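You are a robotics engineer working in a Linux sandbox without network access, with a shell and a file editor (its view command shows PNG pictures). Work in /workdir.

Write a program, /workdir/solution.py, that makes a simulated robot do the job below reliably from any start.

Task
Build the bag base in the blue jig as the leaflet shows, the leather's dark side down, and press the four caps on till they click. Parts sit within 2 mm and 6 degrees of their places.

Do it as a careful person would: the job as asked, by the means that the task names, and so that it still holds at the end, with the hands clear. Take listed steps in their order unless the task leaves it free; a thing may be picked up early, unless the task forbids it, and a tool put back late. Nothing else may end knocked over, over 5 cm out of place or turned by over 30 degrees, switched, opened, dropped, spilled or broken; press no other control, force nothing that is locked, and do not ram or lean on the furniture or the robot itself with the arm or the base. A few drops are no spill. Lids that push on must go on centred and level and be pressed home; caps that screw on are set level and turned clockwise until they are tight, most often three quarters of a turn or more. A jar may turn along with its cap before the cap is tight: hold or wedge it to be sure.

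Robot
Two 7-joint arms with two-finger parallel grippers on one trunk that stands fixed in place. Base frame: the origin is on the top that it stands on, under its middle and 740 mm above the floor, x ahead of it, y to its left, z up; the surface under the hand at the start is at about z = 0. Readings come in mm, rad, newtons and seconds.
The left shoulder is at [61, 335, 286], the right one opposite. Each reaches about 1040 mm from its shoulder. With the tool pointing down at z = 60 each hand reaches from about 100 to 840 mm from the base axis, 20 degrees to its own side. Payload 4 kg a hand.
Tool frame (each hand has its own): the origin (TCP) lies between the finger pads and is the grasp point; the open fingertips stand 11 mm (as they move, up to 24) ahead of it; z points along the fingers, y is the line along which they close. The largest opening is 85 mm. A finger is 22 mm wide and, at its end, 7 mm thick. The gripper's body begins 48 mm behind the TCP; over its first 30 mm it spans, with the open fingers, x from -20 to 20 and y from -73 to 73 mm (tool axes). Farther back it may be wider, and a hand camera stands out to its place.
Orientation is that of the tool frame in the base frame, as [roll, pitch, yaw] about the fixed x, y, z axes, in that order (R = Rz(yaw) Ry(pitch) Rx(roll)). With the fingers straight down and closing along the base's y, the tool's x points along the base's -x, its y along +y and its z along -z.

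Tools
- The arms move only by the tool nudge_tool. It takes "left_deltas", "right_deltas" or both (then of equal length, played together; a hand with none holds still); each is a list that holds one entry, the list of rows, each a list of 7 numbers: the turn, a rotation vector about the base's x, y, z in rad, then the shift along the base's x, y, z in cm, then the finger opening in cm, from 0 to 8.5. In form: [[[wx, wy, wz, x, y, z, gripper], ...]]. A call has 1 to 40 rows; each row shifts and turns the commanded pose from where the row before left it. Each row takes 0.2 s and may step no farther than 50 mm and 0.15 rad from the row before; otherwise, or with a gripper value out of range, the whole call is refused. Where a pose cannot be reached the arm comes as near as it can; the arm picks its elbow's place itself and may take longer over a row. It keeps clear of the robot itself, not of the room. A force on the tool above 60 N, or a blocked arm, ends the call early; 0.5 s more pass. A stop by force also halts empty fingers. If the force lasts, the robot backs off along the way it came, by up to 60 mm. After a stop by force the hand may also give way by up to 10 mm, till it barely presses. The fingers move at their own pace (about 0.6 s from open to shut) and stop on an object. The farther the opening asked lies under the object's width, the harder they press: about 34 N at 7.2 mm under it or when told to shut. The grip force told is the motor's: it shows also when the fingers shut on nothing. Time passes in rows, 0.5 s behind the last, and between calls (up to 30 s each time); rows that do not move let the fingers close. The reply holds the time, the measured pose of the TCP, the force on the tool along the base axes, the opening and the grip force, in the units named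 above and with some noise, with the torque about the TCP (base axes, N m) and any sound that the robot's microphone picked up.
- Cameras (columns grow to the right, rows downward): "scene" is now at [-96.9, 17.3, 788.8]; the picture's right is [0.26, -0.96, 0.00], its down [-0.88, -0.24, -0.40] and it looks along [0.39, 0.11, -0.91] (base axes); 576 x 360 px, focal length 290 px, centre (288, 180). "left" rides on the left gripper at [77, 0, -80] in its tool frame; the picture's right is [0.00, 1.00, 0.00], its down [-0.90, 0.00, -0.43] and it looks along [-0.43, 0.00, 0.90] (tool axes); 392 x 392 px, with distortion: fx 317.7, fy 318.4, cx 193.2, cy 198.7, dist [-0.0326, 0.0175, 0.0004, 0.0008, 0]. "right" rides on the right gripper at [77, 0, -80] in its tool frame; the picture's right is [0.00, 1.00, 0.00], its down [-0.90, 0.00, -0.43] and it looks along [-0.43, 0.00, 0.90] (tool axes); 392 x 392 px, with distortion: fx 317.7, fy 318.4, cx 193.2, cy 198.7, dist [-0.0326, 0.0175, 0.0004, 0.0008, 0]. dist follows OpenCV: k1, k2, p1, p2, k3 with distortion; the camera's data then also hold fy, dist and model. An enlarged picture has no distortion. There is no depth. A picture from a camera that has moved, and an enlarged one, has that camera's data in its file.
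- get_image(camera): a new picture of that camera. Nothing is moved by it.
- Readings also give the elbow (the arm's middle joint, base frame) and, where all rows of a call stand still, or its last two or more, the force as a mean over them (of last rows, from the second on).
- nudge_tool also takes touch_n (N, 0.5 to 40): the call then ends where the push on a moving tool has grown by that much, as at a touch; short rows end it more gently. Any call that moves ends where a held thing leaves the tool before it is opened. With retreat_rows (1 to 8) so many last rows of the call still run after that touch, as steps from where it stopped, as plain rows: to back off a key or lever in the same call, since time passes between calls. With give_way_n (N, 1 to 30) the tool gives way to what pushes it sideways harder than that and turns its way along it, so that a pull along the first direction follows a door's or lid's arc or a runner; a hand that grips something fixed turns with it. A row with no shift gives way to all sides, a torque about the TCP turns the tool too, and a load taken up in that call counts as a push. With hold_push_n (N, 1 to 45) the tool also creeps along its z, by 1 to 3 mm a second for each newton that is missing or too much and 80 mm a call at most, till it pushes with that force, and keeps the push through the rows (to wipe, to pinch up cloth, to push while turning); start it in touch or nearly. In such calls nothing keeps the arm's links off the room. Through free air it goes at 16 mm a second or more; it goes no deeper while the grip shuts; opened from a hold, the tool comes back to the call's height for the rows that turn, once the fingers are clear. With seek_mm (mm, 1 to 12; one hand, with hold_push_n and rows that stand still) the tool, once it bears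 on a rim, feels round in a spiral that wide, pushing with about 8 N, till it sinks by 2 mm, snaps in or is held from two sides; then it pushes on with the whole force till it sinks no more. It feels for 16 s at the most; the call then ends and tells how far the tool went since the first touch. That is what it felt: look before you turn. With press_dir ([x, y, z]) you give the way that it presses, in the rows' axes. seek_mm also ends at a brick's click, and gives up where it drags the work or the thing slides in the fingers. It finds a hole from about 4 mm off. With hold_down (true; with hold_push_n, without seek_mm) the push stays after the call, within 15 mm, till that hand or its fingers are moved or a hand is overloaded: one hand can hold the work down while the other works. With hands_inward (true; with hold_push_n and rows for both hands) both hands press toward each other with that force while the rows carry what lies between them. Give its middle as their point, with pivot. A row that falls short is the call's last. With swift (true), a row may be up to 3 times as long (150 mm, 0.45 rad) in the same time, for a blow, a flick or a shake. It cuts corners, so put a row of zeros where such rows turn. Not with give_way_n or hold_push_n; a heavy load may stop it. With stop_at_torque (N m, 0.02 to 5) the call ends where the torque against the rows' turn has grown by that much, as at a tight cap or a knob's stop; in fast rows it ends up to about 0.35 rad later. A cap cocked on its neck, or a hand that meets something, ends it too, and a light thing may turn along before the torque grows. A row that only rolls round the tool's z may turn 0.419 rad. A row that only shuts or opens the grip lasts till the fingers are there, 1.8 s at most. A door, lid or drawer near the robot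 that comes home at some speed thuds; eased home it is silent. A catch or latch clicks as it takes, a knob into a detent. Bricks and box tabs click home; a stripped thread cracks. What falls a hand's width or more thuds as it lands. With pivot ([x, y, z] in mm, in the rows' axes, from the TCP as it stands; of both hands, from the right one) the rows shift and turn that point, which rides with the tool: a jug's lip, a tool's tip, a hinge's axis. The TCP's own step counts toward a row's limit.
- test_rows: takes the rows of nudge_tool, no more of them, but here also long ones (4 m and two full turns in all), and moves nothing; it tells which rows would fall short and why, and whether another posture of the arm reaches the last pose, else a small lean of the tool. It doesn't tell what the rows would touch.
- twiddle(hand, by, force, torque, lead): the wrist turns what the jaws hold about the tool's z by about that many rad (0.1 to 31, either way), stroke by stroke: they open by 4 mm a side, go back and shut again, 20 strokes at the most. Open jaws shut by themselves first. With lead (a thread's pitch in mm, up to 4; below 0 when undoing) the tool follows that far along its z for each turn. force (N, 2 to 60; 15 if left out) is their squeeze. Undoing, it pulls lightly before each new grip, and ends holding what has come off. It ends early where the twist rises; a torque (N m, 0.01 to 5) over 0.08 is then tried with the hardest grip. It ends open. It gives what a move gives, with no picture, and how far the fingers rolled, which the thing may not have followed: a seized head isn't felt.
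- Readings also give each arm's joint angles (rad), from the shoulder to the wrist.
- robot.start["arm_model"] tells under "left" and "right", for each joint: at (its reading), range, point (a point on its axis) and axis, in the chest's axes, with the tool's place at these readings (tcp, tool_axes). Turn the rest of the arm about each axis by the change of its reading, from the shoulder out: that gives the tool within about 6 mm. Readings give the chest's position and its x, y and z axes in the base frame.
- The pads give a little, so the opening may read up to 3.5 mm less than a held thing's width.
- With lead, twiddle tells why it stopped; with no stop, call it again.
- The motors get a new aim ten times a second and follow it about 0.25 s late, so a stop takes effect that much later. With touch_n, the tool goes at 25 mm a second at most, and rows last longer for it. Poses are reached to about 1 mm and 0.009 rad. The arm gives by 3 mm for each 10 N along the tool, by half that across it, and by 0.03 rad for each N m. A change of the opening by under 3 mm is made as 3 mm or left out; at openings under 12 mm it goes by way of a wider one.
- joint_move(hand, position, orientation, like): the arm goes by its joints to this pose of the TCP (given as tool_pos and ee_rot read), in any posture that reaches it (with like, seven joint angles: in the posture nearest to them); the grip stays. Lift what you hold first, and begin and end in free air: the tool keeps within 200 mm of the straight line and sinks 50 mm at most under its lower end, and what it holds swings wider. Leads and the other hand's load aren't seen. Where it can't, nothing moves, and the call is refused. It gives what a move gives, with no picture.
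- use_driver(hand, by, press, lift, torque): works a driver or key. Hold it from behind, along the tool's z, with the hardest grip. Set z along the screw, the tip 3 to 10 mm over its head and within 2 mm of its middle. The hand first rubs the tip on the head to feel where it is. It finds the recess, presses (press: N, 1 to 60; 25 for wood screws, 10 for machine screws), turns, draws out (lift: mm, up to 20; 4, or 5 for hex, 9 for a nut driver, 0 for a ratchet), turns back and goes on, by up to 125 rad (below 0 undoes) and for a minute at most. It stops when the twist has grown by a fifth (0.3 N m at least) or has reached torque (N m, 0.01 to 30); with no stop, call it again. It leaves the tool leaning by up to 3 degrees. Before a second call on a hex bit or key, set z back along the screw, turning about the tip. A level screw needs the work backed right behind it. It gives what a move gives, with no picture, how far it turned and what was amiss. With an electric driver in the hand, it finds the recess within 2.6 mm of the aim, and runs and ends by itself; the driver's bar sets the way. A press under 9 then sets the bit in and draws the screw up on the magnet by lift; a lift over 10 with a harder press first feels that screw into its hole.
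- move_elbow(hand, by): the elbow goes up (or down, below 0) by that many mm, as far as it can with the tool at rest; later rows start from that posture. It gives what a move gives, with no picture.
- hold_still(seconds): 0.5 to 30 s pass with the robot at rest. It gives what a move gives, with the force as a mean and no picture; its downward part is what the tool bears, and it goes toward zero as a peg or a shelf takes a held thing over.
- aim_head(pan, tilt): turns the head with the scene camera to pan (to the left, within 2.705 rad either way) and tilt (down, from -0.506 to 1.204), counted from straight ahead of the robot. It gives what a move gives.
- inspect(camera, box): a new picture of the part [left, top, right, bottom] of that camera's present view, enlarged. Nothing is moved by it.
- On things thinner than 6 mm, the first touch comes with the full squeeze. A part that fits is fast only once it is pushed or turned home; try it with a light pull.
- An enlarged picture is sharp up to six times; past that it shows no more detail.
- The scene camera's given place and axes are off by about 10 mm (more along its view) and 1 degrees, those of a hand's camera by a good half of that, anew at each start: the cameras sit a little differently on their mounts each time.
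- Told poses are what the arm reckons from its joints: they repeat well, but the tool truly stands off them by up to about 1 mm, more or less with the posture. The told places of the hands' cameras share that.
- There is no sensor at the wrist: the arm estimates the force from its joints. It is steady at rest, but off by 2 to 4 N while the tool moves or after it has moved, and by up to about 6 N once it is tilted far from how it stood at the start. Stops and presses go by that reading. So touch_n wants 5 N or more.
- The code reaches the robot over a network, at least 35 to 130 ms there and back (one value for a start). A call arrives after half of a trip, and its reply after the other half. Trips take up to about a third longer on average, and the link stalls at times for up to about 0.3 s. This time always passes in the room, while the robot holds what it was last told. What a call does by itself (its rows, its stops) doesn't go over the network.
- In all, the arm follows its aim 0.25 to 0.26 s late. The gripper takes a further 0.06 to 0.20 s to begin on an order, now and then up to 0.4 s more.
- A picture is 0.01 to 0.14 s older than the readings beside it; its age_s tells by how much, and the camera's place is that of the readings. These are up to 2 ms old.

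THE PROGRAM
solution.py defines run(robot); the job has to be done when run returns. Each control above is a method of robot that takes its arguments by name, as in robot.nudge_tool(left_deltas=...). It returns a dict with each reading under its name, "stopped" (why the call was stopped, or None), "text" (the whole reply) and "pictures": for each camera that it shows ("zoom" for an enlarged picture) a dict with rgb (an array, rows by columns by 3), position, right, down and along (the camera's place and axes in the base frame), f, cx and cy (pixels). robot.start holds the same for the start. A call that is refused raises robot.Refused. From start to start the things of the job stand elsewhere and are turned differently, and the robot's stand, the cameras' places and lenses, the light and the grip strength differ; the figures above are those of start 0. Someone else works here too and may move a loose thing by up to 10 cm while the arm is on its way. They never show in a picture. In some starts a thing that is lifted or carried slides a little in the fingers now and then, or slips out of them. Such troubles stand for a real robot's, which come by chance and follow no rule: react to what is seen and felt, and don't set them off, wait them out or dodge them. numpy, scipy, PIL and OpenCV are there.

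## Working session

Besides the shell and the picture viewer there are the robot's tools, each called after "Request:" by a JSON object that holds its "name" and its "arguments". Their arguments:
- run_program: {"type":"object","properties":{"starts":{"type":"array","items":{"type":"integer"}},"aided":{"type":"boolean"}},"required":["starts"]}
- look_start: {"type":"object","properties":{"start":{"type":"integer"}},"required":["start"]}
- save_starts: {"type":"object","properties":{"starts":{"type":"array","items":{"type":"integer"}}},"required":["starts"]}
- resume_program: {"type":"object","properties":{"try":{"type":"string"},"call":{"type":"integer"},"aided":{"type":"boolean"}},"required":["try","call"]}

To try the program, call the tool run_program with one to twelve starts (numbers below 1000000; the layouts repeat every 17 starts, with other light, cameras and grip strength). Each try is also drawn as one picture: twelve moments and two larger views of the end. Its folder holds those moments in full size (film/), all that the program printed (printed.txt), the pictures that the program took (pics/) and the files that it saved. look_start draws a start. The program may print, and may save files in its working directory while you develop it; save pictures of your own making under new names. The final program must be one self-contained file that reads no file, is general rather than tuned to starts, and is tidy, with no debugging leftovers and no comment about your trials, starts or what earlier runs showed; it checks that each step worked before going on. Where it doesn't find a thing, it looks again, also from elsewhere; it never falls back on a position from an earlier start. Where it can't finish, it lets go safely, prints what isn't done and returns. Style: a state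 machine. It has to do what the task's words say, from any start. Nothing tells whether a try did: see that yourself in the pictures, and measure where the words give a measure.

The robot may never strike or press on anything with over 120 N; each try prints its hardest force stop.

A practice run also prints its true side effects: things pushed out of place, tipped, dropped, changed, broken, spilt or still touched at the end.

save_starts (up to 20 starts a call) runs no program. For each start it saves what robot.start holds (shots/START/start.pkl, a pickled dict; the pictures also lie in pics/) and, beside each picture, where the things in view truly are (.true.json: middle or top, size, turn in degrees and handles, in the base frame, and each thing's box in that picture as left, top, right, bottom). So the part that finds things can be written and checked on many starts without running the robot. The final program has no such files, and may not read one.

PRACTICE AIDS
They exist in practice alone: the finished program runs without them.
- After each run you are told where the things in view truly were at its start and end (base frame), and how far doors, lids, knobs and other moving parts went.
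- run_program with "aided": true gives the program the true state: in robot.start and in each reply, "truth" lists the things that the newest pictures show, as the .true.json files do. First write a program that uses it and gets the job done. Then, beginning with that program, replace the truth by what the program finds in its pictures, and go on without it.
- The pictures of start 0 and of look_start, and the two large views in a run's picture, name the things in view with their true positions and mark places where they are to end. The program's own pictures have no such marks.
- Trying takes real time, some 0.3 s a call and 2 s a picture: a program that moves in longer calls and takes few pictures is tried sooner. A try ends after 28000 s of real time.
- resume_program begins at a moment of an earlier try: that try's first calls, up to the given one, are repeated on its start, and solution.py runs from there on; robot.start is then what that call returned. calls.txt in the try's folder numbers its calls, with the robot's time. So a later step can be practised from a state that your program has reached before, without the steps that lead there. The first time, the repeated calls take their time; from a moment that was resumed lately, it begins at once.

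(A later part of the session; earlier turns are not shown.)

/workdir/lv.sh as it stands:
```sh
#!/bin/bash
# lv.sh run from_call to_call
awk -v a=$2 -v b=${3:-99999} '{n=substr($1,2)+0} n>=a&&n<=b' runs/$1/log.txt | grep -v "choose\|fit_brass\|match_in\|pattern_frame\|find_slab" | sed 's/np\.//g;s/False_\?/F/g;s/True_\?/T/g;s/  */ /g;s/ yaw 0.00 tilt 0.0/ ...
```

Request:
{"name": "run_program", "arguments": {"starts": [0,2,8,9], "aided": true}}

```text
start 0: the program ran to its end; ended at 630 s after 521 calls; force stops 0; side effects: none; picture: runs/021_start0/film.png
truly, at the start (base frame, mm): brown leather panel middle [348.0, 323.0, 23.0], turned -90.0 degrees; grey stiffener panel middle [172.0, 323.0, 23.0], turned -90.0 degrees; red lining panel middle [260.0, 323.0, 23.0], turned -90.0 degrees; thread spool middle [635.0, -307.0, 32.0], turned -90.0 degrees; thread spool middle [650.0, -387.0, 32.0], turned -90.0 degrees; bag base leaflet middle [524.0, 367.0, 133.0], turned -83.0 degrees; bag base board middle [260.0, 53.0, 11.0], turned -90.0 degrees; thread spool middle [640.0, -467.0, 32.0], turned -90.0 degrees; blue base jig middle [220.0, 53.0, 19.0], turned -90.0 degrees
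truly, at the end (base frame, mm): brown leather panel middle [221.0, 52.0, 34.0], turned -90.0 degrees; grey stiffener panel middle [220.0, 52.0, 37.0], turned -90.0 degrees; red lining panel middle [220.0, 52.0, 40.0], turned -90.0 degrees; silver rivet cap middle [235.0, 128.0, 47.0], turned -90.0 degrees; silver rivet cap middle [206.0, 127.0, 47.0], turned -91.0 degrees; silver rivet cap middle [235.0, -22.0, 47.0], turned -63.0 degrees; silver rivet cap middle [205.0, -22.0, 47.0], turned -64.0 degrees; bag base leaflet middle [524.0, 367.0, 133.0], turned -83.0 degrees
Setback: the fingers met something beside the foot
Setback: the fingers met something beside the foot
The bag base is built, and its four caps are pressed home.

start 2: the program ran to its end; ended at 879 s after 727 calls; force stops 0; side effects: none; picture: runs/021_start2/film.png
truly, at the start (base frame, mm): brown leather panel middle [348.0, 273.0, 23.0], turned -90.0 degrees; grey stiffener panel middle [172.0, 273.0, 23.0], turned -90.0 degrees; red lining panel middle [260.0, 273.0, 23.0], turned -90.0 degrees; brass bag foot middle [165.0, -238.0, 21.0], turned 81.0 degrees; brass bag foot middle [373.0, -256.0, 21.0], turned -48.0 degrees; silver rivet cap middle [290.0, -337.0, 19.0], turned -90.0 degrees; bag base leaflet middle [572.0, 265.0, 133.0], turned -91.0 degrees; thread spool middle [635.0, -357.0, 32.0], turned -90.0 degrees; thread spool middle [650.0, -437.0, 32.0], turned -90.0 degrees; bag base board middle [260.0, 3.0, 11.0], turned -90.0 degrees; thread spool middle [640.0, -517.0, 32.0], turned -90.0 degrees; blue base jig middle [220.0, 3.0, 19.0], turned -90.0 degrees
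truly, at the end (base frame, mm): brown leather panel middle [261.0, -66.0, 40.0], turned -129.0 degrees; grey stiffener panel middle [261.0, -65.0, 44.0], turned -129.0 degrees; red lining panel middle [260.0, -64.0, 47.0], turned -129.0 degrees; silver rivet cap middle [295.0, 4.0, 37.0], turned -95.0 degrees; silver rivet cap middle [290.0, -287.0, 19.0], turned -90.0 degrees; silver rivet cap middle [290.0, -337.0, 19.0], turned -90.0 degrees; bag base leaflet middle [572.0, 265.0, 133.0], turned -91.0 degrees
Setback: the foot could not be measured
Setback: the pocket is not where it was seen
Setback: the right arm was stopped: stopped in row 9 (right hand): the held thing left the tool; the commanded pose is now the measured one
Setback: the right arm was stopped: stopped in row 4 (right hand): the held thing left the tool; the commanded pose is now the measured one
Setback: the right arm was stopped: stopped in row 9 (right hand): the held thing left the tool; the commanded pose is now the measured one
The lining did not go in.
Setback: the pin is not where it was seen
Setback: the pin is not where it was seen
Setback: the pin is not where it was seen
Setback: the right arm fell short
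Setback: the fingers missed the cap
Setback: the right arm was stopped: stopped in row 3 (right hand): the held thing left the tool; the commanded pose is now the measured one
Not done: 0 feet, 0 panels and 3 caps are still to be fitted.

start 8: the program ran to its end; ended at 646 s after 524 calls; force stops 0; side effects: none; picture: runs/021_start8/film.png
truly, at the start (base frame, mm): brown leather panel middle [348.0, 223.0, 23.0], turned -90.0 degrees; grey stiffener panel middle [172.0, 223.0, 23.0], turned -90.0 degrees; red lining panel middle [260.0, 223.0, 23.0], turned -90.0 degrees; brass bag foot middle [345.0, -199.0, 21.0], turned -140.0 degrees; thread spool middle [635.0, -407.0, 32.0], turned -90.0 degrees; thread spool middle [650.0, -487.0, 32.0], turned -90.0 degrees; thread spool middle [640.0, -567.0, 32.0], turned -90.0 degrees; bag base board middle [260.0, -47.0, 11.0], turned -90.0 degrees; blue base jig middle [220.0, -47.0, 19.0], turned -90.0 degrees; bag base leaflet middle [503.0, 305.0, 133.0], turned -91.0 degrees
truly, at the end (base frame, mm): brown leather panel middle [348.0, 223.0, 23.0], turned -90.0 degrees; grey stiffener panel middle [172.0, 223.0, 23.0], turned -90.0 degrees; red lining panel middle [260.0, 223.0, 23.0], turned -90.0 degrees; brass bag foot middle [127.0, -279.0, 12.0], turned 104.0 degrees; brass bag foot middle [205.0, 28.0, 35.0], turned -139.0 degrees; silver rivet cap middle [290.0, -287.0, 19.0], turned -90.0 degrees; silver rivet cap middle [290.0, -337.0, 19.0], turned -90.0 degrees; silver rivet cap middle [290.0, -387.0, 19.0], turned -90.0 degrees; bag base leaflet middle [503.0, 305.0, 133.0], turned -91.0 degrees
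Setback: the left arm fell short
Setback: the left arm fell short
Setback: the left arm fell short
Setback: the left arm fell short
Setback: the left arm fell short
Setback: the left arm fell short
Setback: the left arm fell short
Not done: 1 feet, 3 panels and 4 caps are still to be fitted.

start 9: the program ran to its end; ended at 867 s after 667 calls; force stops 0; side effects: none; picture: runs/021_start9/film.png
truly, at the start (base frame, mm): brown leather panel middle [348.0, 223.0, 23.0], turned -90.0 degrees; grey stiffener panel middle [172.0, 223.0, 23.0], turned -90.0 degrees; red lining panel middle [260.0, 223.0, 23.0], turned -90.0 degrees; brass bag foot middle [112.0, -189.0, 7.0], turned -89.0 degrees; brass bag foot middle [204.0, -377.0, 21.0], turned -49.0 degrees; brass bag foot middle [112.0, -157.0, 7.0], turned 90.0 degrees; silver rivet cap middle [290.0, -287.0, 19.0], turned -90.0 degrees; silver rivet cap middle [290.0, -337.0, 19.0], turned -90.0 degrees; silver rivet cap middle [290.0, -387.0, 19.0], turned -90.0 degrees; bag base leaflet middle [552.0, 246.0, 133.0], turned -83.0 degrees; thread spool middle [635.0, -407.0, 32.0], turned -90.0 degrees; thread spool middle [650.0, -487.0, 32.0], turned -90.0 degrees; thread spool middle [640.0, -567.0, 32.0], turned -90.0 degrees; bag base board middle [260.0, -47.0, 11.0], turned -90.0 degrees; blue base jig middle [220.0, -47.0, 19.0], turned -90.0 degrees
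truly, at the end (base frame, mm): brown leather panel middle [219.0, -48.0, 34.0], turned -90.0 degrees; grey stiffener panel middle [219.0, -48.0, 37.0], turned -90.0 degrees; red lining panel middle [219.0, -48.0, 40.0], turned -90.0 degrees; silver rivet cap middle [235.0, 27.0, 47.0], turned -65.0 degrees; silver rivet cap middle [205.0, 27.0, 47.0], turned -61.0 degrees; silver rivet cap middle [235.0, -123.0, 47.0], turned -61.0 degrees; silver rivet cap middle [205.0, -122.0, 47.0], turned -39.0 degrees; bag base leaflet middle [552.0, 246.0, 133.0], turned -83.0 degrees
The foot did not go in.
The foot did not go in.
Setback: the fingers met something beside the foot
Setback: the left arm was stopped: stopped in row 19 (left hand): the held thing left the tool; the commanded pose is now the measured one
Setback: the right arm was stopped: stopped in row 6 (right hand): the held thing left the tool; the commanded pose is now the measured one
Setback: the right arm was stopped: stopped in row 25 (right hand): the held thing left the tool; the commanded pose is now the measured one
The bag base is built, and its four caps are pressed home.
```

```bash
cd /workdir; grep -n "!!" runs/021_start2/log.txt | cut -c1-70; W=175 ./lv.sh 021_start2 515 640 | grep -v "grip\|{" | head -70
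```

```text
84:[93] !! Setback the foot could not be measured
111:[134] !! Setback the pocket is not where it was seen
115:[136] !! Setback the right arm was stopped: stopped in row 9 (righ
201:[284] !! Setback the right arm was stopped: stopped in row 4 (righ
229:[318] !! Setback the right arm was stopped: stopped in row 9 (righ
470:[630] !! Setback the pin is not where it was seen
480:[641] !! Setback the pin is not where it was seen
490:[652] !! Setback the pin is not where it was seen
495:[657] !! Setback the right arm fell short
511:[681] !! Setback the fingers missed the cap
533:[716] !! Setback the right arm was stopped: stopped in row 3 (righ
[516] == inspect right 632.8 4 2 0 
[520] truth lining(220,2,40 y-90 t0) foot(235,-73,35 y72 t0) foot(205,77,35 y73 t0) foot(236,77,35 y-17 t0)
[520] locate xyw -> (F([220.33 2.13 42. ] yaw 89.91 tilt 0.0), 0.82)
[520] fit xyzvw -> (F([220.02 2.28 42.5 ] yaw 89.73 tilt 0.3), 0.86)
[520] == seek right 637.5 4 3 0 
[527] measure_cap -> F([ 290.14 -236.98 22.73])
[527] == grasp right 645.4 4 3 0 
[531] settle 2 [ 290.14 -236.98 26.33 -0.52 0. 0. ] [-0.02 0.26 -0.73 -1.99 1. 3.59]
[532] lower 15.77 F [ 290.62 -236.91 15.8 -0.53 0. 0. ] [0.7, 0.4, 0.7] 24.4
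[534] == fit_cap right 653.2 4 3 0 F([ 0.26 -0. -6.93] yaw 180.00 tilt 179.9)
[538] locate -> (F([205.14 77.92 47. ]), 1.00)
[541] truth cap(205,76,62 y-61 t0)
[541] fit z -> (F([204.51 76.68 65.49] yaw -0.38 tilt 0.1), 0.77)
[541] fit z -> (F([204.51 76.67 63.44] yaw -0.38 tilt 0.1), 0.35)
[541] fit z -> (F([204.51 76.67 60.68] yaw -0.38 tilt 0.1), 0.17)
[548] settle 7 [205.39 77.92 49.81 -0. 0. 0. ] [ 0.08 0.01 -0.21 -0.83 -4. 1.59]
[549] lower 35.85 T [205.85 78.14 43.6 -0.01 -0. 0. ] [1.1, 0.2, 0.1] 14.8
[549] insert [205.14 77.92 47. ] 3.21 [ 0.26 -0. -7.79] part [205.58 78.13 51.39]
[550] lower 23.60 T [206.07 78.14 42.4 -0.01 -0. 0. ] [1.7, 0.2, 2.6] 14.8
[552] HEARD heard: snap ['left_mean force', 'right_mean force', "right joints allow a turn about the tool's z of", 'heard']
[553] == inspect right 676.2 4 3 0 
[557] truth cap(206,77,48 y-67 t0)
[557] locate xyw -> (F([220.12 2.11 42. ] yaw 89.77 tilt 0.0), 0.72)
[557] fit xyzvw -> (F([219.79 2.47 42.56] yaw 89.52 tilt 0.4), 0.77)
[557] == press right 679.3 4 3 0 
[561] locate_circle -> (F([205.68 77.83 50.5 ]), 0.90)
[563] lower 46.50 T [205.5 77.04 52.1 -0.01 -0. 0. ] [1.3, 0.6, 1.3] 0.0
[564] lower 20.10 T [206.34 80. 51.9 -0.01 -0.01 0.01] [1.2, -0.6, 3.9] 0.0
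[566] == inspect right 693.3 4 3 1 
[570] truth leather(220,4,34 y-90 t0) stiffener(220,4,37 y-90 t0) lining(220,4,40 y-90 t0) cap(206,78,48 y-67 t0)
[570] == seek right 696.8 4 3 1 
[577] measure_cap -> F([ 290.06 -186.68 23.18])
[577] == grasp right 703.7 4 3 1 
[580] settle 1 [ 290.06 -186.68 26.78 -0. 0. 0. ] [ 0.44 -0.13 -0.18 -3.59 0. -0.59]
[581] lower 16.78 F [ 290.4 -186.61 16.3 -0. 0. -0. ] [1.7, 0.1, 0.4] 23.6
[583] == fit_cap right 710.1 4 3 1 F([ 0.34 -0. -7.08] yaw 180.00 tilt 180.0)
[587] locate -> (F([235.43 78.47 47. ]), 1.00)
[590] truth cap(236,78,60 y-90 t0)
[590] fit z -> (F([235.26 77.81 64.51] yaw 0.26 tilt 0.0), 0.77)
[590] fit z -> (F([235.26 77.81 64.51] yaw 0.26 tilt 0.0), 0.77)
[590] fit z -> (F([235.26 77.81 59.57] yaw 0.26 tilt 0.0), 0.21)
[593] settle 3 [235.77 78.47 50.19 0. 0. 0. ] [-0.27 -0.15 -0.09 -1.61 0. 0.59]
[594] lower 36.49 T [235.7 78.41 44.8 -0. 0. 0. ] [0.2, 1.4, 0.7] 14.8
[594] insert [235.43 78.47 47. ] 2.39 [ 0.34 -0. -7.41] part [235.36 78.41 52.21]
[595] lower 24.80 T [235.9 79.41 42.4 -0. 0. 0. ] [-1.2, 1.4, 2.1] 14.8
[597] HEARD heard: snap ['left_mean force', 'right_mean force', "right joints allow a turn about the tool's z of", 'heard']
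[598] == inspect right 729.4 4 3 1 
[602] truth leather(220,4,34 y-91 t0) stiffener(220,4,37 y-91 t0) lining(220,4,40 y-91 t0) foot(205,-72,35 y76 t0) cap(236,78,48 y-89 t0)
[602] == press right 732.9 4 3 1 
[606] locate_circle -> (F([235.63 78.71 50.5 ]), 0.81)
[608] lower 46.50 T [236. 78.64 52.2 -0. 0. 0. ] [-0.5, 0.5, 1.4] 0.0
[609] lower 20.20 T [236.52 80.39 52. 0. -0. 0. ] [0.0, -0.2, 2.9] 0.0
[610] == seek right 746.5 4 3 1 
[614] truth foot(236,79,35 y-17 t0)
[617] measure_cap -> F([235.46 78.59 51.97])
[617] == grasp right 751.9 4 3 1 
[623] settle 4 [235.46 78.59 55.57 -0. 0. 0. ] [-0.16 -0.1 -0.18 -1.59 0. -0.41]
[624] lower 46.42 F [235.8 78.59 45.9 -0. 0. -0. ] [0.8, 1.0, 1.1] 24.0
[626] == fit_cap right 761.3 4 3 1 F([ 0.44 -0. -6.18] yaw 180.00 tilt 180.0)
[630] truth leather(259,11,52 y-111 t8) stiffener(258,11,55 y-111 t8) lining(258,11,58 y-111 t8) foot(300,76,59 y-17 t0)
[630] locate -> (F([229.51 72.11 47. ]), 0.19)
[630] !! Setback the pin is not where it was seen
[630] == recover right 763.8 4 3 1 F([ 0.44 -0. -6.18] yaw 180.00 tilt 180.0)
[631] == find_jig right 765.0 4 3 1 F([ 0.44 -0. -6.18] yaw 180.00 tilt 180.0)
[634] truth leather(246,89,179 y164 t10) stiffener(245,90,182 y164 t10) lining(245,90,185 y164 t10) foot(236,-83,31 y2 t90) foot(313,55,192 y-107 t4) cap(312,56,204 y-179 t4) 
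[637] truth leather(126,89,178 y164 t10) stiffener(125,90,181 y164 t10) lining(125,90,184 y164 t10) foot(193,55,191 y-107 t4) cap(192,56,204 y-179 t4) cap(199,86,200 y-172 t10
[637] == fit_cap right 772.2 4 3 1 F([ 0.44 -0. -6.18] yaw 180.00 tilt 180.0)
```

```bash
cd /workdir && wc -l src/*.py && cat src/00_head.py src/10_geom.py src/20_picture.py
```

```text
   79 src/00_head.py
  104 src/10_geom.py
   62 src/20_picture.py
   79 src/22_find.py
  231 src/24_fit.py
  227 src/30_arm.py
  655 src/40_build.py
 1437 total
"""Build the bag base in the blue jig: four feet, three panels, four caps.

The scene camera finds the parts roughly. The hand cameras, calibrated on the
jig's pockets, measure them and their places finely. A state machine (class
Builder) looks at the jig, fetches the next part, fits it and checks it.
Lengths are in mm, angles in rad, forces in N.
"""

from contextlib import suppress
from dataclasses import dataclass
from functools import cached_property, partial
from itertools import product

import cv2
import numpy as np
from scipy.optimize import least_squares
from scipy.spatial.transform import Rotation

# Heights over the table.
BOARD_TOP = 9.0
JIG_TOP = 28.0
POCKET_FLOOR = 23.0
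SURFACES = np.array([0.0, BOARD_TOP, POCKET_FLOOR, JIG_TOP])

# Sizes of the parts.
JIG_SIZE = np.array([240.0, 90.0])
PANEL_SIZE = np.array([200.0, 56.0])
PANEL_CORNER = 13.0
PANELS = {"leather": 4.0, "stiffener": 3.0, "lining": 3.0}  # thicknesses, in the leaflet's order
PATTERN = np.array([[75.0, 15, 0], [75, -15, 0], [-75, 15, 0], [-75, -15, 0]])  # pockets and holes
POCKET_RADIUS = 8.0
HOLE_RADIUS = 2.7
HEAD_RADIUS = 7.5
HEAD_HEIGHT = 9.0
PIN_RADIUS = 2.0
PIN_TIP_RADIUS = 0.95
PIN_LENGTH = 15.0
HEAD_TOP = POCKET_FLOOR + HEAD_HEIGHT
PIN_TOP = HEAD_TOP + PIN_LENGTH
STACK_TOPS = HEAD_TOP + np.cumsum([0.0, *PANELS.values()])  # with no, one, two and three panels on
CAP_RADIUS = 7.5
CAP_CROWN_RADIUS = 7.0
CAP_HEIGHT = 7.6  # to the rim of its crown
CAP_DOME = 0.9
RAIL_OFFSET = 53.0  # the rack's two rails, from the middle of a panel on it

# Colours, counted from the board's wood: redness, yellowness, and how far each may stray.
WOOD = (140.0, 134.0, 109.0)  # till the board itself has been seen
TINTS = {
    "board": (-0.1, 0.0, 0.27, 0.14),
    "jig": (-0.55, -0.75, 0.45, 0.3),
    "leather": (0.3, 0.16, 0.18, 0.17),
    "stiffener": (-0.18, -0.35, 0.16, 0.075),
    "cap": (-0.3, -0.24, 0.3, 0.15),
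    "lining": (0.87, -0.35, 0.4, 0.3),
}
BRASS_YELLOWNESS = 0.36

# The hand.
FINGERTIP = 24.0  # from the TCP to the closed fingertips, the point that poses here stand for
DOWN = np.diag([-1.0, 1.0, -1.0])
UP = np.array([0.0, 0.0, 1.0])
WRIST_LENGTH = 333.5  # from the fingertips back to the wrist's middle
HAND_SPINE = np.array([[60, 0, -110], [0, 40, -100], [0, -40, -100], [0, 0, -200], [0, 0, -WRIST_LENGTH]])
WRIST_REACH = (235.0, 730.0)  # least and greatest distance of the wrist from the shoulder
TRAVEL_HEIGHT = 70.0
ROOMY = 200.0  # this far ahead of the robot, a hand turns freely
OVERVIEW_HEIGHT = 310.0  # clears all that stands on the table
GATES = {"left": (280.0, 120.0, 200.0), "right": (280.0, -120.0, 200.0)}  # on the way to and from the parks
PARKS = {"left": (400.0, 450.0, 430.0), "right": (420.0, -420.0, 430.0)}
WORK_MIDDLE, WORK_HALF = (270.0, -20.0), (250.0, 520.0)  # the part of the table that is searched
MOST_SETBACKS = 80
MOST_SETBACKS_A_PART = 24


class Setback(Exception):
    """A step did not work; the state machine looks again and goes on from there."""


# ---------------------------------------------------------------- geometry

def unit(v):
    return v / np.linalg.norm(v, axis=-1, keepdims=True)


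def heading(angle):
    angle = np.asarray(angle, float)
    return np.stack([np.cos(angle), np.sin(angle), np.zeros_like(angle)], -1)


def wrap(angle, period=2 * np.pi):
    return (angle + period / 2) % period - period / 2


def level_distance(a, b):
    return float(np.hypot(a[0] - b[0], a[1] - b[1]))


def at_height(point, z):
    return np.array([point[0], point[1], z], float)


@dataclass
class Frame:
    """A place and three axes (the columns of R)."""
    p: np.ndarray
    R: np.ndarray

    @staticmethod
    def level(point, yaw=0.0):
        return Frame(np.array(point, float), Rotation.from_rotvec(UP * yaw).as_matrix())

    @property
    def yaw(self):
        return float(np.arctan2(self.R[1, 0], self.R[0, 0]))

    @property
    def tilt(self):
        return float(np.arccos(np.clip(self.R[2, 2], -1, 1)))

    def outer(self, points):
        return self.p + np.asarray(points, float) @ self.R.T

    def inner(self, points):
        return (np.asarray(points, float) - self.p) @ self.R

    def times(self, other):
        return Frame(self.outer(other.p), self.R @ other.R)

    def inverse(self):
        return Frame(-self.p @ self.R, self.R.T)

    def moved(self, step):
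        """This frame shifted by step[:3] and turned by step[3:], along its own axes."""
        return self.times(Frame(np.asarray(step[:3], float), Rotation.from_rotvec(step[3:6]).as_matrix()))


def pose(point, yaw, lean=0.0, roll=0.0):
    """A hand's pose: the fingertips' place, then yaw, lean (camera side up) and roll."""
    return np.array([*point, yaw, lean, roll], float)


def hand_frame(hand_pose):
    return Frame(hand_pose[:3].copy(), Rotation.from_euler("ZYX", hand_pose[3:]).as_matrix() @ DOWN)


def hand_pose(frame, near_yaw):
    yaw, lean, roll = Rotation.from_matrix(frame.R @ DOWN).as_euler("ZYX")
    return pose(frame.p, near_yaw + wrap(yaw - near_yaw), lean, roll)


def raised(start, by):
    return start + np.array([0, 0, by, 0, 0, 0])


def finger_rise(gap):
    """How far the fingertips draw back from their closed place at this opening."""
    return 57.0 - np.sqrt(57.15 ** 2 - (gap / 2 - 6) ** 2)


def hand_points(gap):
    """Points on the outside of the fingers and of the gripper's body, in the hand's frame."""
    sections = ((0, 11, 7), (8, 11, 9), (20, 11, 14), (38, 20, 25), (70, 20, 35))  # height, half width, thickness
    fingers = [(x, side * (gap / 2 + y), -height - finger_rise(gap)) for height, half, thickness in sections
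               for x in np.linspace(-half, half, 5) for y in (0, thickness / 2, thickness) for side in (-1, 1)]
    body = [46 * heading(angle) - UP * height for angle in np.arange(12) * np.pi / 6 for height in range(100, 240, 20)]
    return np.array(fingers + body)


def clearance(points, boxes):
    """The least distance of the points from boxes, each given by its top's frame and its half size."""
    least = np.inf
    for top, half in boxes:
        local = top.inner(points)
        least = min(least, np.maximum((np.abs(local[:, :2]) - half).max(1), local[:, 2]).min())
    return least


def around(point, half):
    """The corners of a level square round a point."""
    return point + half * np.array([[1, 1, 0], [1, -1, 0], [-1, 1, 0], [-1, -1, 0]])


# ---------------------------------------------------------------- pictures

def told_camera(data):
    axes = np.array([data["right"], data["down"], data["along"]], float).T
    return Frame(np.array(data["position"], float), Rotation.from_matrix(axes).as_matrix())


class Picture:
    """A picture with its camera; `error` is how the camera truly stands off its told place."""

    def __init__(self, data, told, error, wood=np.ones(3)):
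        self.rgb = np.asarray(data["rgb"], np.float32)
        self.told = told
        self.camera = self.told.moved(error)
        self.focal = np.array([data["f"], data.get("fy", data["f"])], float)
        self.middle = np.array([data["cx"], data["cy"]], float) - 0.5
        self.size = np.array(self.rgb.shape[1::-1])
        self.wood = np.asarray(wood, np.float32)

    @cached_property
    def slopes(self):
        """The colours' change from pixel to pixel, to the right and downward."""
        smooth = cv2.GaussianBlur(self.rgb, (0, 0), 1.0 if self.focal[0] < 1000 else 1.4)
        return np.gradient(smooth, axis=1), np.gradient(smooth, axis=0)

    def project(self, points):
        seen = self.camera.inner(points)
        return self.middle + self.focal * seen[..., :2] / np.maximum(seen[..., 2:], 1.0)

    def rays(self, pixels):
        flat = (np.asarray(pixels, float) - self.middle) / self.focal
        return unit(np.concatenate([flat, np.ones_like(flat[..., :1])], -1) @ self.camera.R.T)

    def on_plane(self, pixels, z):
        rays = self.rays(pixels)
        return self.camera.p + rays * (z - self.camera.p[2]) / rays[..., 2:]

    def shows(self, points, margin=2):
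        pixels = self.project(points)
        return np.all((pixels >= margin) & (pixels <= self.size - 1 - margin), axis=-1)

    def sample(self, points):
        """The colours at a two-dimensional array of points."""
        pixels = self.project(points).astype(np.float32)
        return cv2.remap(self.rgb, pixels[..., 0], pixels[..., 1], cv2.INTER_LINEAR, borderMode=cv2.BORDER_REPLICATE)

    def pixels_per_mm(self, point):
        return float(self.focal[0] / self.camera.inner(point)[2])

    def plan(self, frame, half, scale):
        """The frame's xy plane seen from straight above: colours, and each pixel's point."""
        xs, ys = (np.arange(-h, h + 1e-6, 1 / scale) for h in np.broadcast_to(half, 2))
        grid = np.stack([*np.meshgrid(xs, ys), np.zeros((len(ys), len(xs)))], -1)
        points = frame.outer(grid)
        return self.sample(points), points

    def tints(self, colours):
        """Redness and yellowness (logs of R/G and G/B), counted from those of the board's wood."""
        logs = np.log(colours + 4.0) - np.log(self.wood + 4.0)
        return logs[..., 0] - logs[..., 1], logs[..., 1] - logs[..., 2]
```

```bash
cd /workdir && cat src/22_find.py src/24_fit.py
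```

```text
# ---------------------------------------------------------------- finding things roughly

def likeness(picture, colours, kind):
    """From 0 to 1: how well the colours agree with those of this kind of thing."""
    red, yellow = picture.tints(colours)
    if kind == "foot":
        return np.clip((yellow - BRASS_YELLOWNESS) * 8 + 0.5, 0, 1) * (red < 0.6)
    own_red, own_yellow, red_spread, yellow_spread = TINTS[kind]
    return np.exp(-(((red - own_red) / red_spread) ** 2 + ((yellow - own_yellow) / yellow_spread) ** 2) ** 2)


def likeness_plan(pictures, kind, middle, half, scale):
    """The likeness over a level patch, put together from the pictures, and each pixel's point."""
    plan = 0.0
    for picture in pictures:
        colours, points = picture.plan(Frame.level(middle), half, scale)
        plan = np.maximum(plan, picture.shows(points) * likeness(picture, colours, kind))
    return plan.astype(np.float32), points


def find_slab(pictures, kind, middle, half):
    """The frame of the jig or of a panel, from its colour and size; None where it isn't seen."""
    size = JIG_SIZE if kind == "jig" else PANEL_SIZE
    scale, border = 0.5, 8.0
    plan, points = likeness_plan(pictures, kind, middle, half, scale)
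    reach = int((np.hypot(*size) / 2 + border) * scale)
    xs, ys = np.meshgrid(*[np.arange(-reach, reach + 1) / scale] * 2)

    def rectangle(yaw, size):
        beyond = np.maximum(np.abs(xs * np.cos(yaw) + ys * np.sin(yaw)) - size[0] / 2,
                            np.abs(ys * np.cos(yaw) - xs * np.sin(yaw)) - size[1] / 2)
        return np.clip(0.5 - beyond * scale, 0, 1)

    def best_place(yaw):
        inside = rectangle(yaw, size)
        around = rectangle(yaw, size + 2 * border) - inside
        if kind == "jig":
            inside -= rectangle(yaw, PANEL_SIZE)  # where panels may cover it
        pattern = (inside / inside.sum() - around / around.sum()).astype(np.float32)
        _, score, _, (column, row) = cv2.minMaxLoc(cv2.filter2D(plan, -1, pattern, borderType=cv2.BORDER_CONSTANT))
        return score, yaw, row, column

    yaw = max(map(best_place, np.arange(0, np.pi, 0.1)))[1]
    score, yaw, row, column = max(map(best_place, yaw + np.linspace(-0.07, 0.07, 11)))
    return Frame.level(points[row, column], yaw % np.pi) if score > 0.45 else None


def find_small(picture, kind, middle, half):
    """Places that may hold a foot or a cap, each with a score: brass spots, or grey ones unlike all round them."""
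    colours, points = picture.plan(Frame.level(middle), half, 1.0)

    def blurred(plan, width):
        return cv2.GaussianBlur(np.float32(plan), (0, 0), width)

    score = blurred(likeness(picture, colours, kind), 3)
    if kind == "cap":
        light = np.log(colours.mean(-1) + 8)
        detail = np.abs(blurred(light, 1) - blurred(light, 3))
        traits = blurred(np.dstack([*picture.tints(colours), 0.4 * light, 3 * detail]), 3.5)
        shifts = np.rint(20 * heading(np.arange(16) * np.pi / 8)[:, :2]).astype(int)
        unlike = np.min([np.linalg.norm(traits - np.roll(traits, shift, (0, 1)), axis=-1) for shift in shifts], axis=0)
        grey_round = np.median([np.roll(score, shift, (0, 1)) for shift in shifts], axis=0)
        print_round = blurred(light < blurred(light, 10) - 0.3, 30) * grey_round > 0.012  # as on the leaflet
        score = np.tanh(6 * unlike) * np.minimum(1, 2 * score) * (1 - 0.3 * grey_round) * ~print_round
    score = score * picture.shows(points, 8 * picture.pixels_per_mm(middle))
    peaks = (score > 0.3) & (score == cv2.dilate(score, np.ones((19, 19))))
    return list(zip(score[peaks], points[peaks]))


def learn_wood(pictures, jig):
    """The colour of the board round the jig, as this camera gives it."""
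    samples = []
    for picture in pictures:
        colours, points = picture.plan(jig, JIG_SIZE / 2 + 30, 0.5)
        beside = np.any(np.abs(jig.inner(points)[..., :2]) > JIG_SIZE / 2 + 10, axis=-1)
        samples.append(colours[beside & picture.shows(points) & (colours.max(-1) < 250)])
    return np.median(np.concatenate(samples), axis=0)


# ---------------------------------------------------------------- measuring things finely

@dataclass
class Outline:
    """Points on a thing's upper edges, in its own frame, with counterclockwise tangents.

    `walls` marks the points that have a low wall beneath them. `contrast` weighs the
    colours' change outward across the edge; None takes any change.
    """
    points: np.ndarray
    tangents: np.ndarray
    walls: np.ndarray
    contrast: tuple = None

    def __add__(self, other):
        return Outline(np.vstack([self.points, other.points]), np.vstack([self.tangents, other.tangents]),
                       np.append(self.walls, other.walls), self.contrast)

    def only(self, chosen):
        return Outline(self.points[chosen], self.tangents[chosen], self.walls[chosen], self.contrast)

    def distinct(self, picture, frame):
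        """The points in view, but for those whose wall shows and doubles the edge."""
        facing = np.sum((frame.inner(picture.camera.p) - self.points) * np.cross(self.tangents, UP), axis=1) > 0
        return self.only(picture.shows(frame.outer(self.points), 4) & ~(facing & self.walls))

    def seen(self, picture, frame):
        """The points' pixels and outward directions in the picture."""
        pixels = picture.project(frame.outer(self.points))
        along = unit(picture.project(frame.outer(self.points + 0.1 * self.tangents)) - pixels)
        return pixels, along[:, ::-1] * [-1, 1]

    def slopes(self, picture):
        if self.contrast is None:
            return picture.slopes
        return [(slope @ np.float32(self.contrast))[..., None] for slope in picture.slopes]

    def strength(self, slopes):
        return np.linalg.norm(slopes, axis=-1) if self.contrast is None else slopes[..., 0]


def circles(middles, radius, contrast=None, count=48):
    angles = np.arange(count) * 2 * np.pi / count
    points = (np.reshape(middles, (-1, 1, 3)) + radius * heading(angles)).reshape(-1, 3)
    return Outline(points, np.resize(heading(angles + np.pi / 2), points.shape), np.full(len(points), False), contrast)


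def panel_outline():
    """The holes and the straight edges of a panel, from the middle of its upper face."""
    outline = circles(PATTERN, HOLE_RADIUS, count=24)
    for quarter in range(4):
        outward, along = heading(quarter * np.pi / 2), heading((quarter + 1) * np.pi / 2)
        distance, half = PANEL_SIZE[quarter % 2] / 2, PANEL_SIZE[1 - quarter % 2] / 2 - PANEL_CORNER
        steps = np.arange(-half, half, 2.5)[:, None]
        outline += Outline(outward * distance + along * steps, along + 0 * steps, np.full(len(steps), True))
    return outline


POCKET = circles(np.zeros(3), POCKET_RADIUS, contrast=(-0.5, 0.0, 1.0))
HEAD = circles(np.zeros(3), HEAD_RADIUS)
PIN_TIP = circles(np.zeros(3), PIN_TIP_RADIUS, contrast=(0.0, -1.0, 0.0), count=32)
CROWN = circles(np.zeros(3), CAP_CROWN_RADIUS)
PANEL = panel_outline()


def match(picture, frame, outline, reach):
    """The frame, shifted in its plane by up to `reach`, at which the picture shows the outline best."""
    scale = picture.pixels_per_mm(frame.p)
    shrink = min(1.0, 4.0 / scale)
    span = int(reach * scale * shrink) + 1
    slopes = [np.atleast_3d(cv2.resize(s, None, fx=shrink, fy=shrink, interpolation=cv2.INTER_AREA))
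              for s in outline.slopes(picture)]
    soft = 2 * np.median(np.hypot(*slopes)) + 0.5
    damping = np.sqrt((slopes[0] ** 2 + slopes[1] ** 2).sum(-1, keepdims=True)) + 2 * soft
    across, down = (np.pad(s / damping, ((2 * span,) * 2, (2 * span,) * 2, (0, 0))) for s in slopes)
    pixels, normals = outline.distinct(picture, frame).seen(picture, frame)
    score = np.zeros((2 * span + 1,) * 2, np.float32)
    for (x, y), (nx, ny) in zip(np.rint((pixels + 0.5) * shrink - 0.5).astype(int) + span, np.float32(normals)):
        window = np.s_[max(y, 0):y + 2 * span + 1, max(x, 0):x + 2 * span + 1]
        if across[window].shape[:2] == score.shape:
            strength = outline.strength(across[window] * nx + down[window] * ny)
            score += strength * np.abs(strength)
    shift = (np.array(cv2.minMaxLoc(score)[3]) - span) / shrink
    return Frame(picture.on_plane(picture.project(frame.p) + shift, frame.p[2]), frame.R)


def trace(picture, frame, outline, width):
    """Looks across each point of the outline for the strongest edge within `width`.

    Gives the points in view, the edges' pixels, their normals, and which edges run the outline's way.
    """
    outline = outline.distinct(picture, frame)
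    if not len(outline.points):
        return outline.points, np.zeros((0, 2)), np.zeros((0, 2)), np.zeros(0, bool)
    pixels, normals = outline.seen(picture, frame)
    steps = np.linspace(-1, 1, 33) * max(width * picture.pixels_per_mm(frame.p), 2.5)
    grid = np.float32(pixels[:, None] + steps[:, None] * normals[:, None])
    across, down = (np.atleast_3d(cv2.remap(s, grid[..., 0], grid[..., 1], cv2.INTER_CUBIC))
                    for s in outline.slopes(picture))
    nx, ny = normals.T[..., None, None]
    strength = outline.strength(across * nx + down * ny)
    each, best = np.arange(len(pixels)), np.argmax(strength[:, 1:-1], axis=1) + 1
    before, peak, after = (strength[each, best + k] for k in (-1, 0, 1))
    between = np.clip((after - before) / (2 * np.maximum(2 * peak - before - after, 1e-6)), -1, 1)
    offsets = steps[best] + between * (steps[1] - steps[0])
    aligned = peak > 2 * np.abs(outline.strength(down * nx - across * ny)[each, best])
    return outline.points, pixels + offsets[:, None] * normals, normals, aligned


def fit(pictures, frame, outline, free, widths=(1.5, 0.7, 0.6)):
    """Fits the outline to the pictures' edges; `free` names the ways it may move, from "xyzuvw" (shifts, turns).

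    Gives the frame and the share of the outline that the pictures bear out.
    """
    axes = np.diag([1, 1, 1] + [1 / np.abs(outline.points).max()] * 3)[["xyzuvw".index(way) for way in free]]
    scales = [picture.pixels_per_mm(frame.p) for picture in pictures]

    def misses(step):
        moved = frame.moved(step @ axes)
        return np.concatenate([np.sum((picture.project(moved.outer(points)) - edges) * normals, -1) / max(scale * 0.2, 0.8)
                               for picture, scale, (points, edges, normals, _) in zip(pictures, scales, traces)])

    for width in widths:
        traces = [trace(picture, frame, outline, width) for picture in pictures]
        aligned = np.concatenate([traced[3] for traced in traces])
        if aligned.sum() < 12:
            return frame, 0.0
        step = least_squares(lambda s: np.append(misses(s)[aligned], 0.1 * s), np.zeros(len(free)),
                             loss="cauchy", f_scale=max(0.6, width / 2), max_nfev=30).x
        support = float(np.mean(aligned & (np.abs(misses(step)) < 1)))
        frame = frame.moved(step @ axes)
    return frame, support


def locate(picture, frame, outline, reach, free="xy"):
    return fit([picture], match(picture, frame, outline, reach), outline, free)


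def locate_circle(picture, point, outline, reach):
    """As locate, for a level circle at a known height, which may look a little larger or smaller than it is."""
    frame, support = locate(picture, Frame.level(point), outline, reach, "xyz")
    return Frame.level(picture.on_plane(picture.project(frame.p), point[2])), support


def pattern_frame(places):
    """The level frame that lays the hole pattern best on these four places."""
    middle = np.mean(places, axis=0)
    turn = np.sum(((places - middle) @ [1, 1j, 0]) * (PATTERN @ [1, -1j, 0]))
    return Frame.level(middle, np.angle(turn))


def calibrate_camera(sights, jig, error):
    """Finds a hand camera's error and the jig's frame from sights (picture, pocket's number, pixel)."""
    def misses(x):
        pockets = Frame.level((x[6], x[7], JIG_TOP), x[8]).outer(PATTERN)
        for picture, _, _ in sights:
            picture.camera = picture.told.moved(x[:6])
        return np.concatenate([x[:3] / 100, x[3:6] * 5]
                              + [picture.project(pockets[k]) - pixel for picture, k, pixel in sights])

    x = least_squares(misses, [*error, *jig.p[:2], jig.yaw], loss="soft_l1", f_scale=0.4, x_scale="jac").x
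    return x[:6], Frame.level((x[6], x[7], JIG_TOP), x[8]), float(np.std(misses(x)[6:]))


def axis_frame(point, yaw, tilt):
    """The frame of a round part whose axis is tilted from upright toward the heading `yaw`."""
    return Frame(np.array(point, float), Rotation.from_euler("ZY", [yaw, tilt]).as_matrix())


def fit_brass(pictures, near):
    """Lays a foot's silhouette, at any tilt, on the brass near this point. Gives its frame and the support."""
    rim = heading(np.arange(24) * np.pi / 12)
    head = np.vstack([rim * HEAD_RADIUS, rim * HEAD_RADIUS - UP * (HEAD_HEIGHT - 1), rim * 6.6 - UP * HEAD_HEIGHT])
    pin = np.vstack([rim * PIN_RADIUS, rim * PIN_RADIUS + UP * (PIN_LENGTH - 2.5), rim + UP * PIN_LENGTH])
    ways = heading(np.arange(120) * np.pi / 60)[:, :2].T
    borders = []
    for picture in pictures:
        brass = likeness(picture, cv2.GaussianBlur(picture.rgb, (0, 0), 1), "foot") > 0.5
        scale = picture.pixels_per_mm(near)
        lines = [line[:, 0] for line in cv2.findContours(np.uint8(brass), cv2.RETR_EXTERNAL, cv2.CHAIN_APPROX_NONE)[0]
                 if cv2.contourArea(line) > 8 * scale ** 2
                 and np.linalg.norm(line[:, 0].mean(0) - picture.project(near)) < 18 * scale]
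        if not lines:
            return None, 0.0
        border = np.vstack(lines)
        borders.append((picture, scale, border[::len(border) // 70 + 1]))

    def misses(x):
        frame = axis_frame(x[:3], x[3], x[4])
        return np.concatenate([
            np.min([np.max(border @ ways - np.max(picture.project(frame.outer(shape)) @ ways, axis=0), axis=1)
                    for shape in (head, pin)], axis=0) / scale for picture, scale, border in borders])

    starts = [(yaw, np.pi / 2) for yaw in np.arange(8) * np.pi / 4] + [(0.0, 0.1)]
    best = min((least_squares(misses, [*near, *start], loss="soft_l1", f_scale=0.4, x_scale=[1, 1, 1, 0.1, 0.1],
                              max_nfev=25) for start in starts), key=lambda result: result.cost)
    return axis_frame(best.x[:3], *best.x[3:]), float(np.mean(np.abs(best.fun) < 0.7))


def match_in_space(pictures, near, outline, heights):
    """Finds a level circle in two pictures taken from different places; it is likely at one of these heights."""
    first = match(pictures[0], Frame.level(near), outline, 10)
    ray = pictures[0].rays(pictures[0].project(first.p))

    def guess(z):
        return Frame.level(first.p + ray * (z - first.p[2]) / ray[2])

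    frame, support = max((fit(pictures, guess(z), outline, "xyz") for z in np.arange(5.0, 58.0, 2.0)),
                         key=lambda found: found[1])
    likely = min(heights, key=lambda z: abs(z - frame.p[2]))
    return fit(pictures, guess(likely), outline, "xy") if abs(likely - frame.p[2]) < 2 else (frame, support)


def measure_foot(pictures, near):
    """A foot's frame (on its axis, where the pin leaves the head), or None."""
    rough, share = fit_brass(pictures, near)
    if rough is None:
        return None
    if rough.tilt < 0.2:
        frame, support = match_in_space(pictures, rough.p, HEAD, SURFACES + HEAD_HEIGHT)
        if support > 0.6:
            return frame
    return rough if share > 0.6 else None


def measure_cap(pictures, near):
    """A cap's frame (in the middle of its crown), or None."""
    frame, support = match_in_space(pictures, near, CROWN, SURFACES[:2] + CAP_HEIGHT)
    return frame if support > 0.55 else None
```

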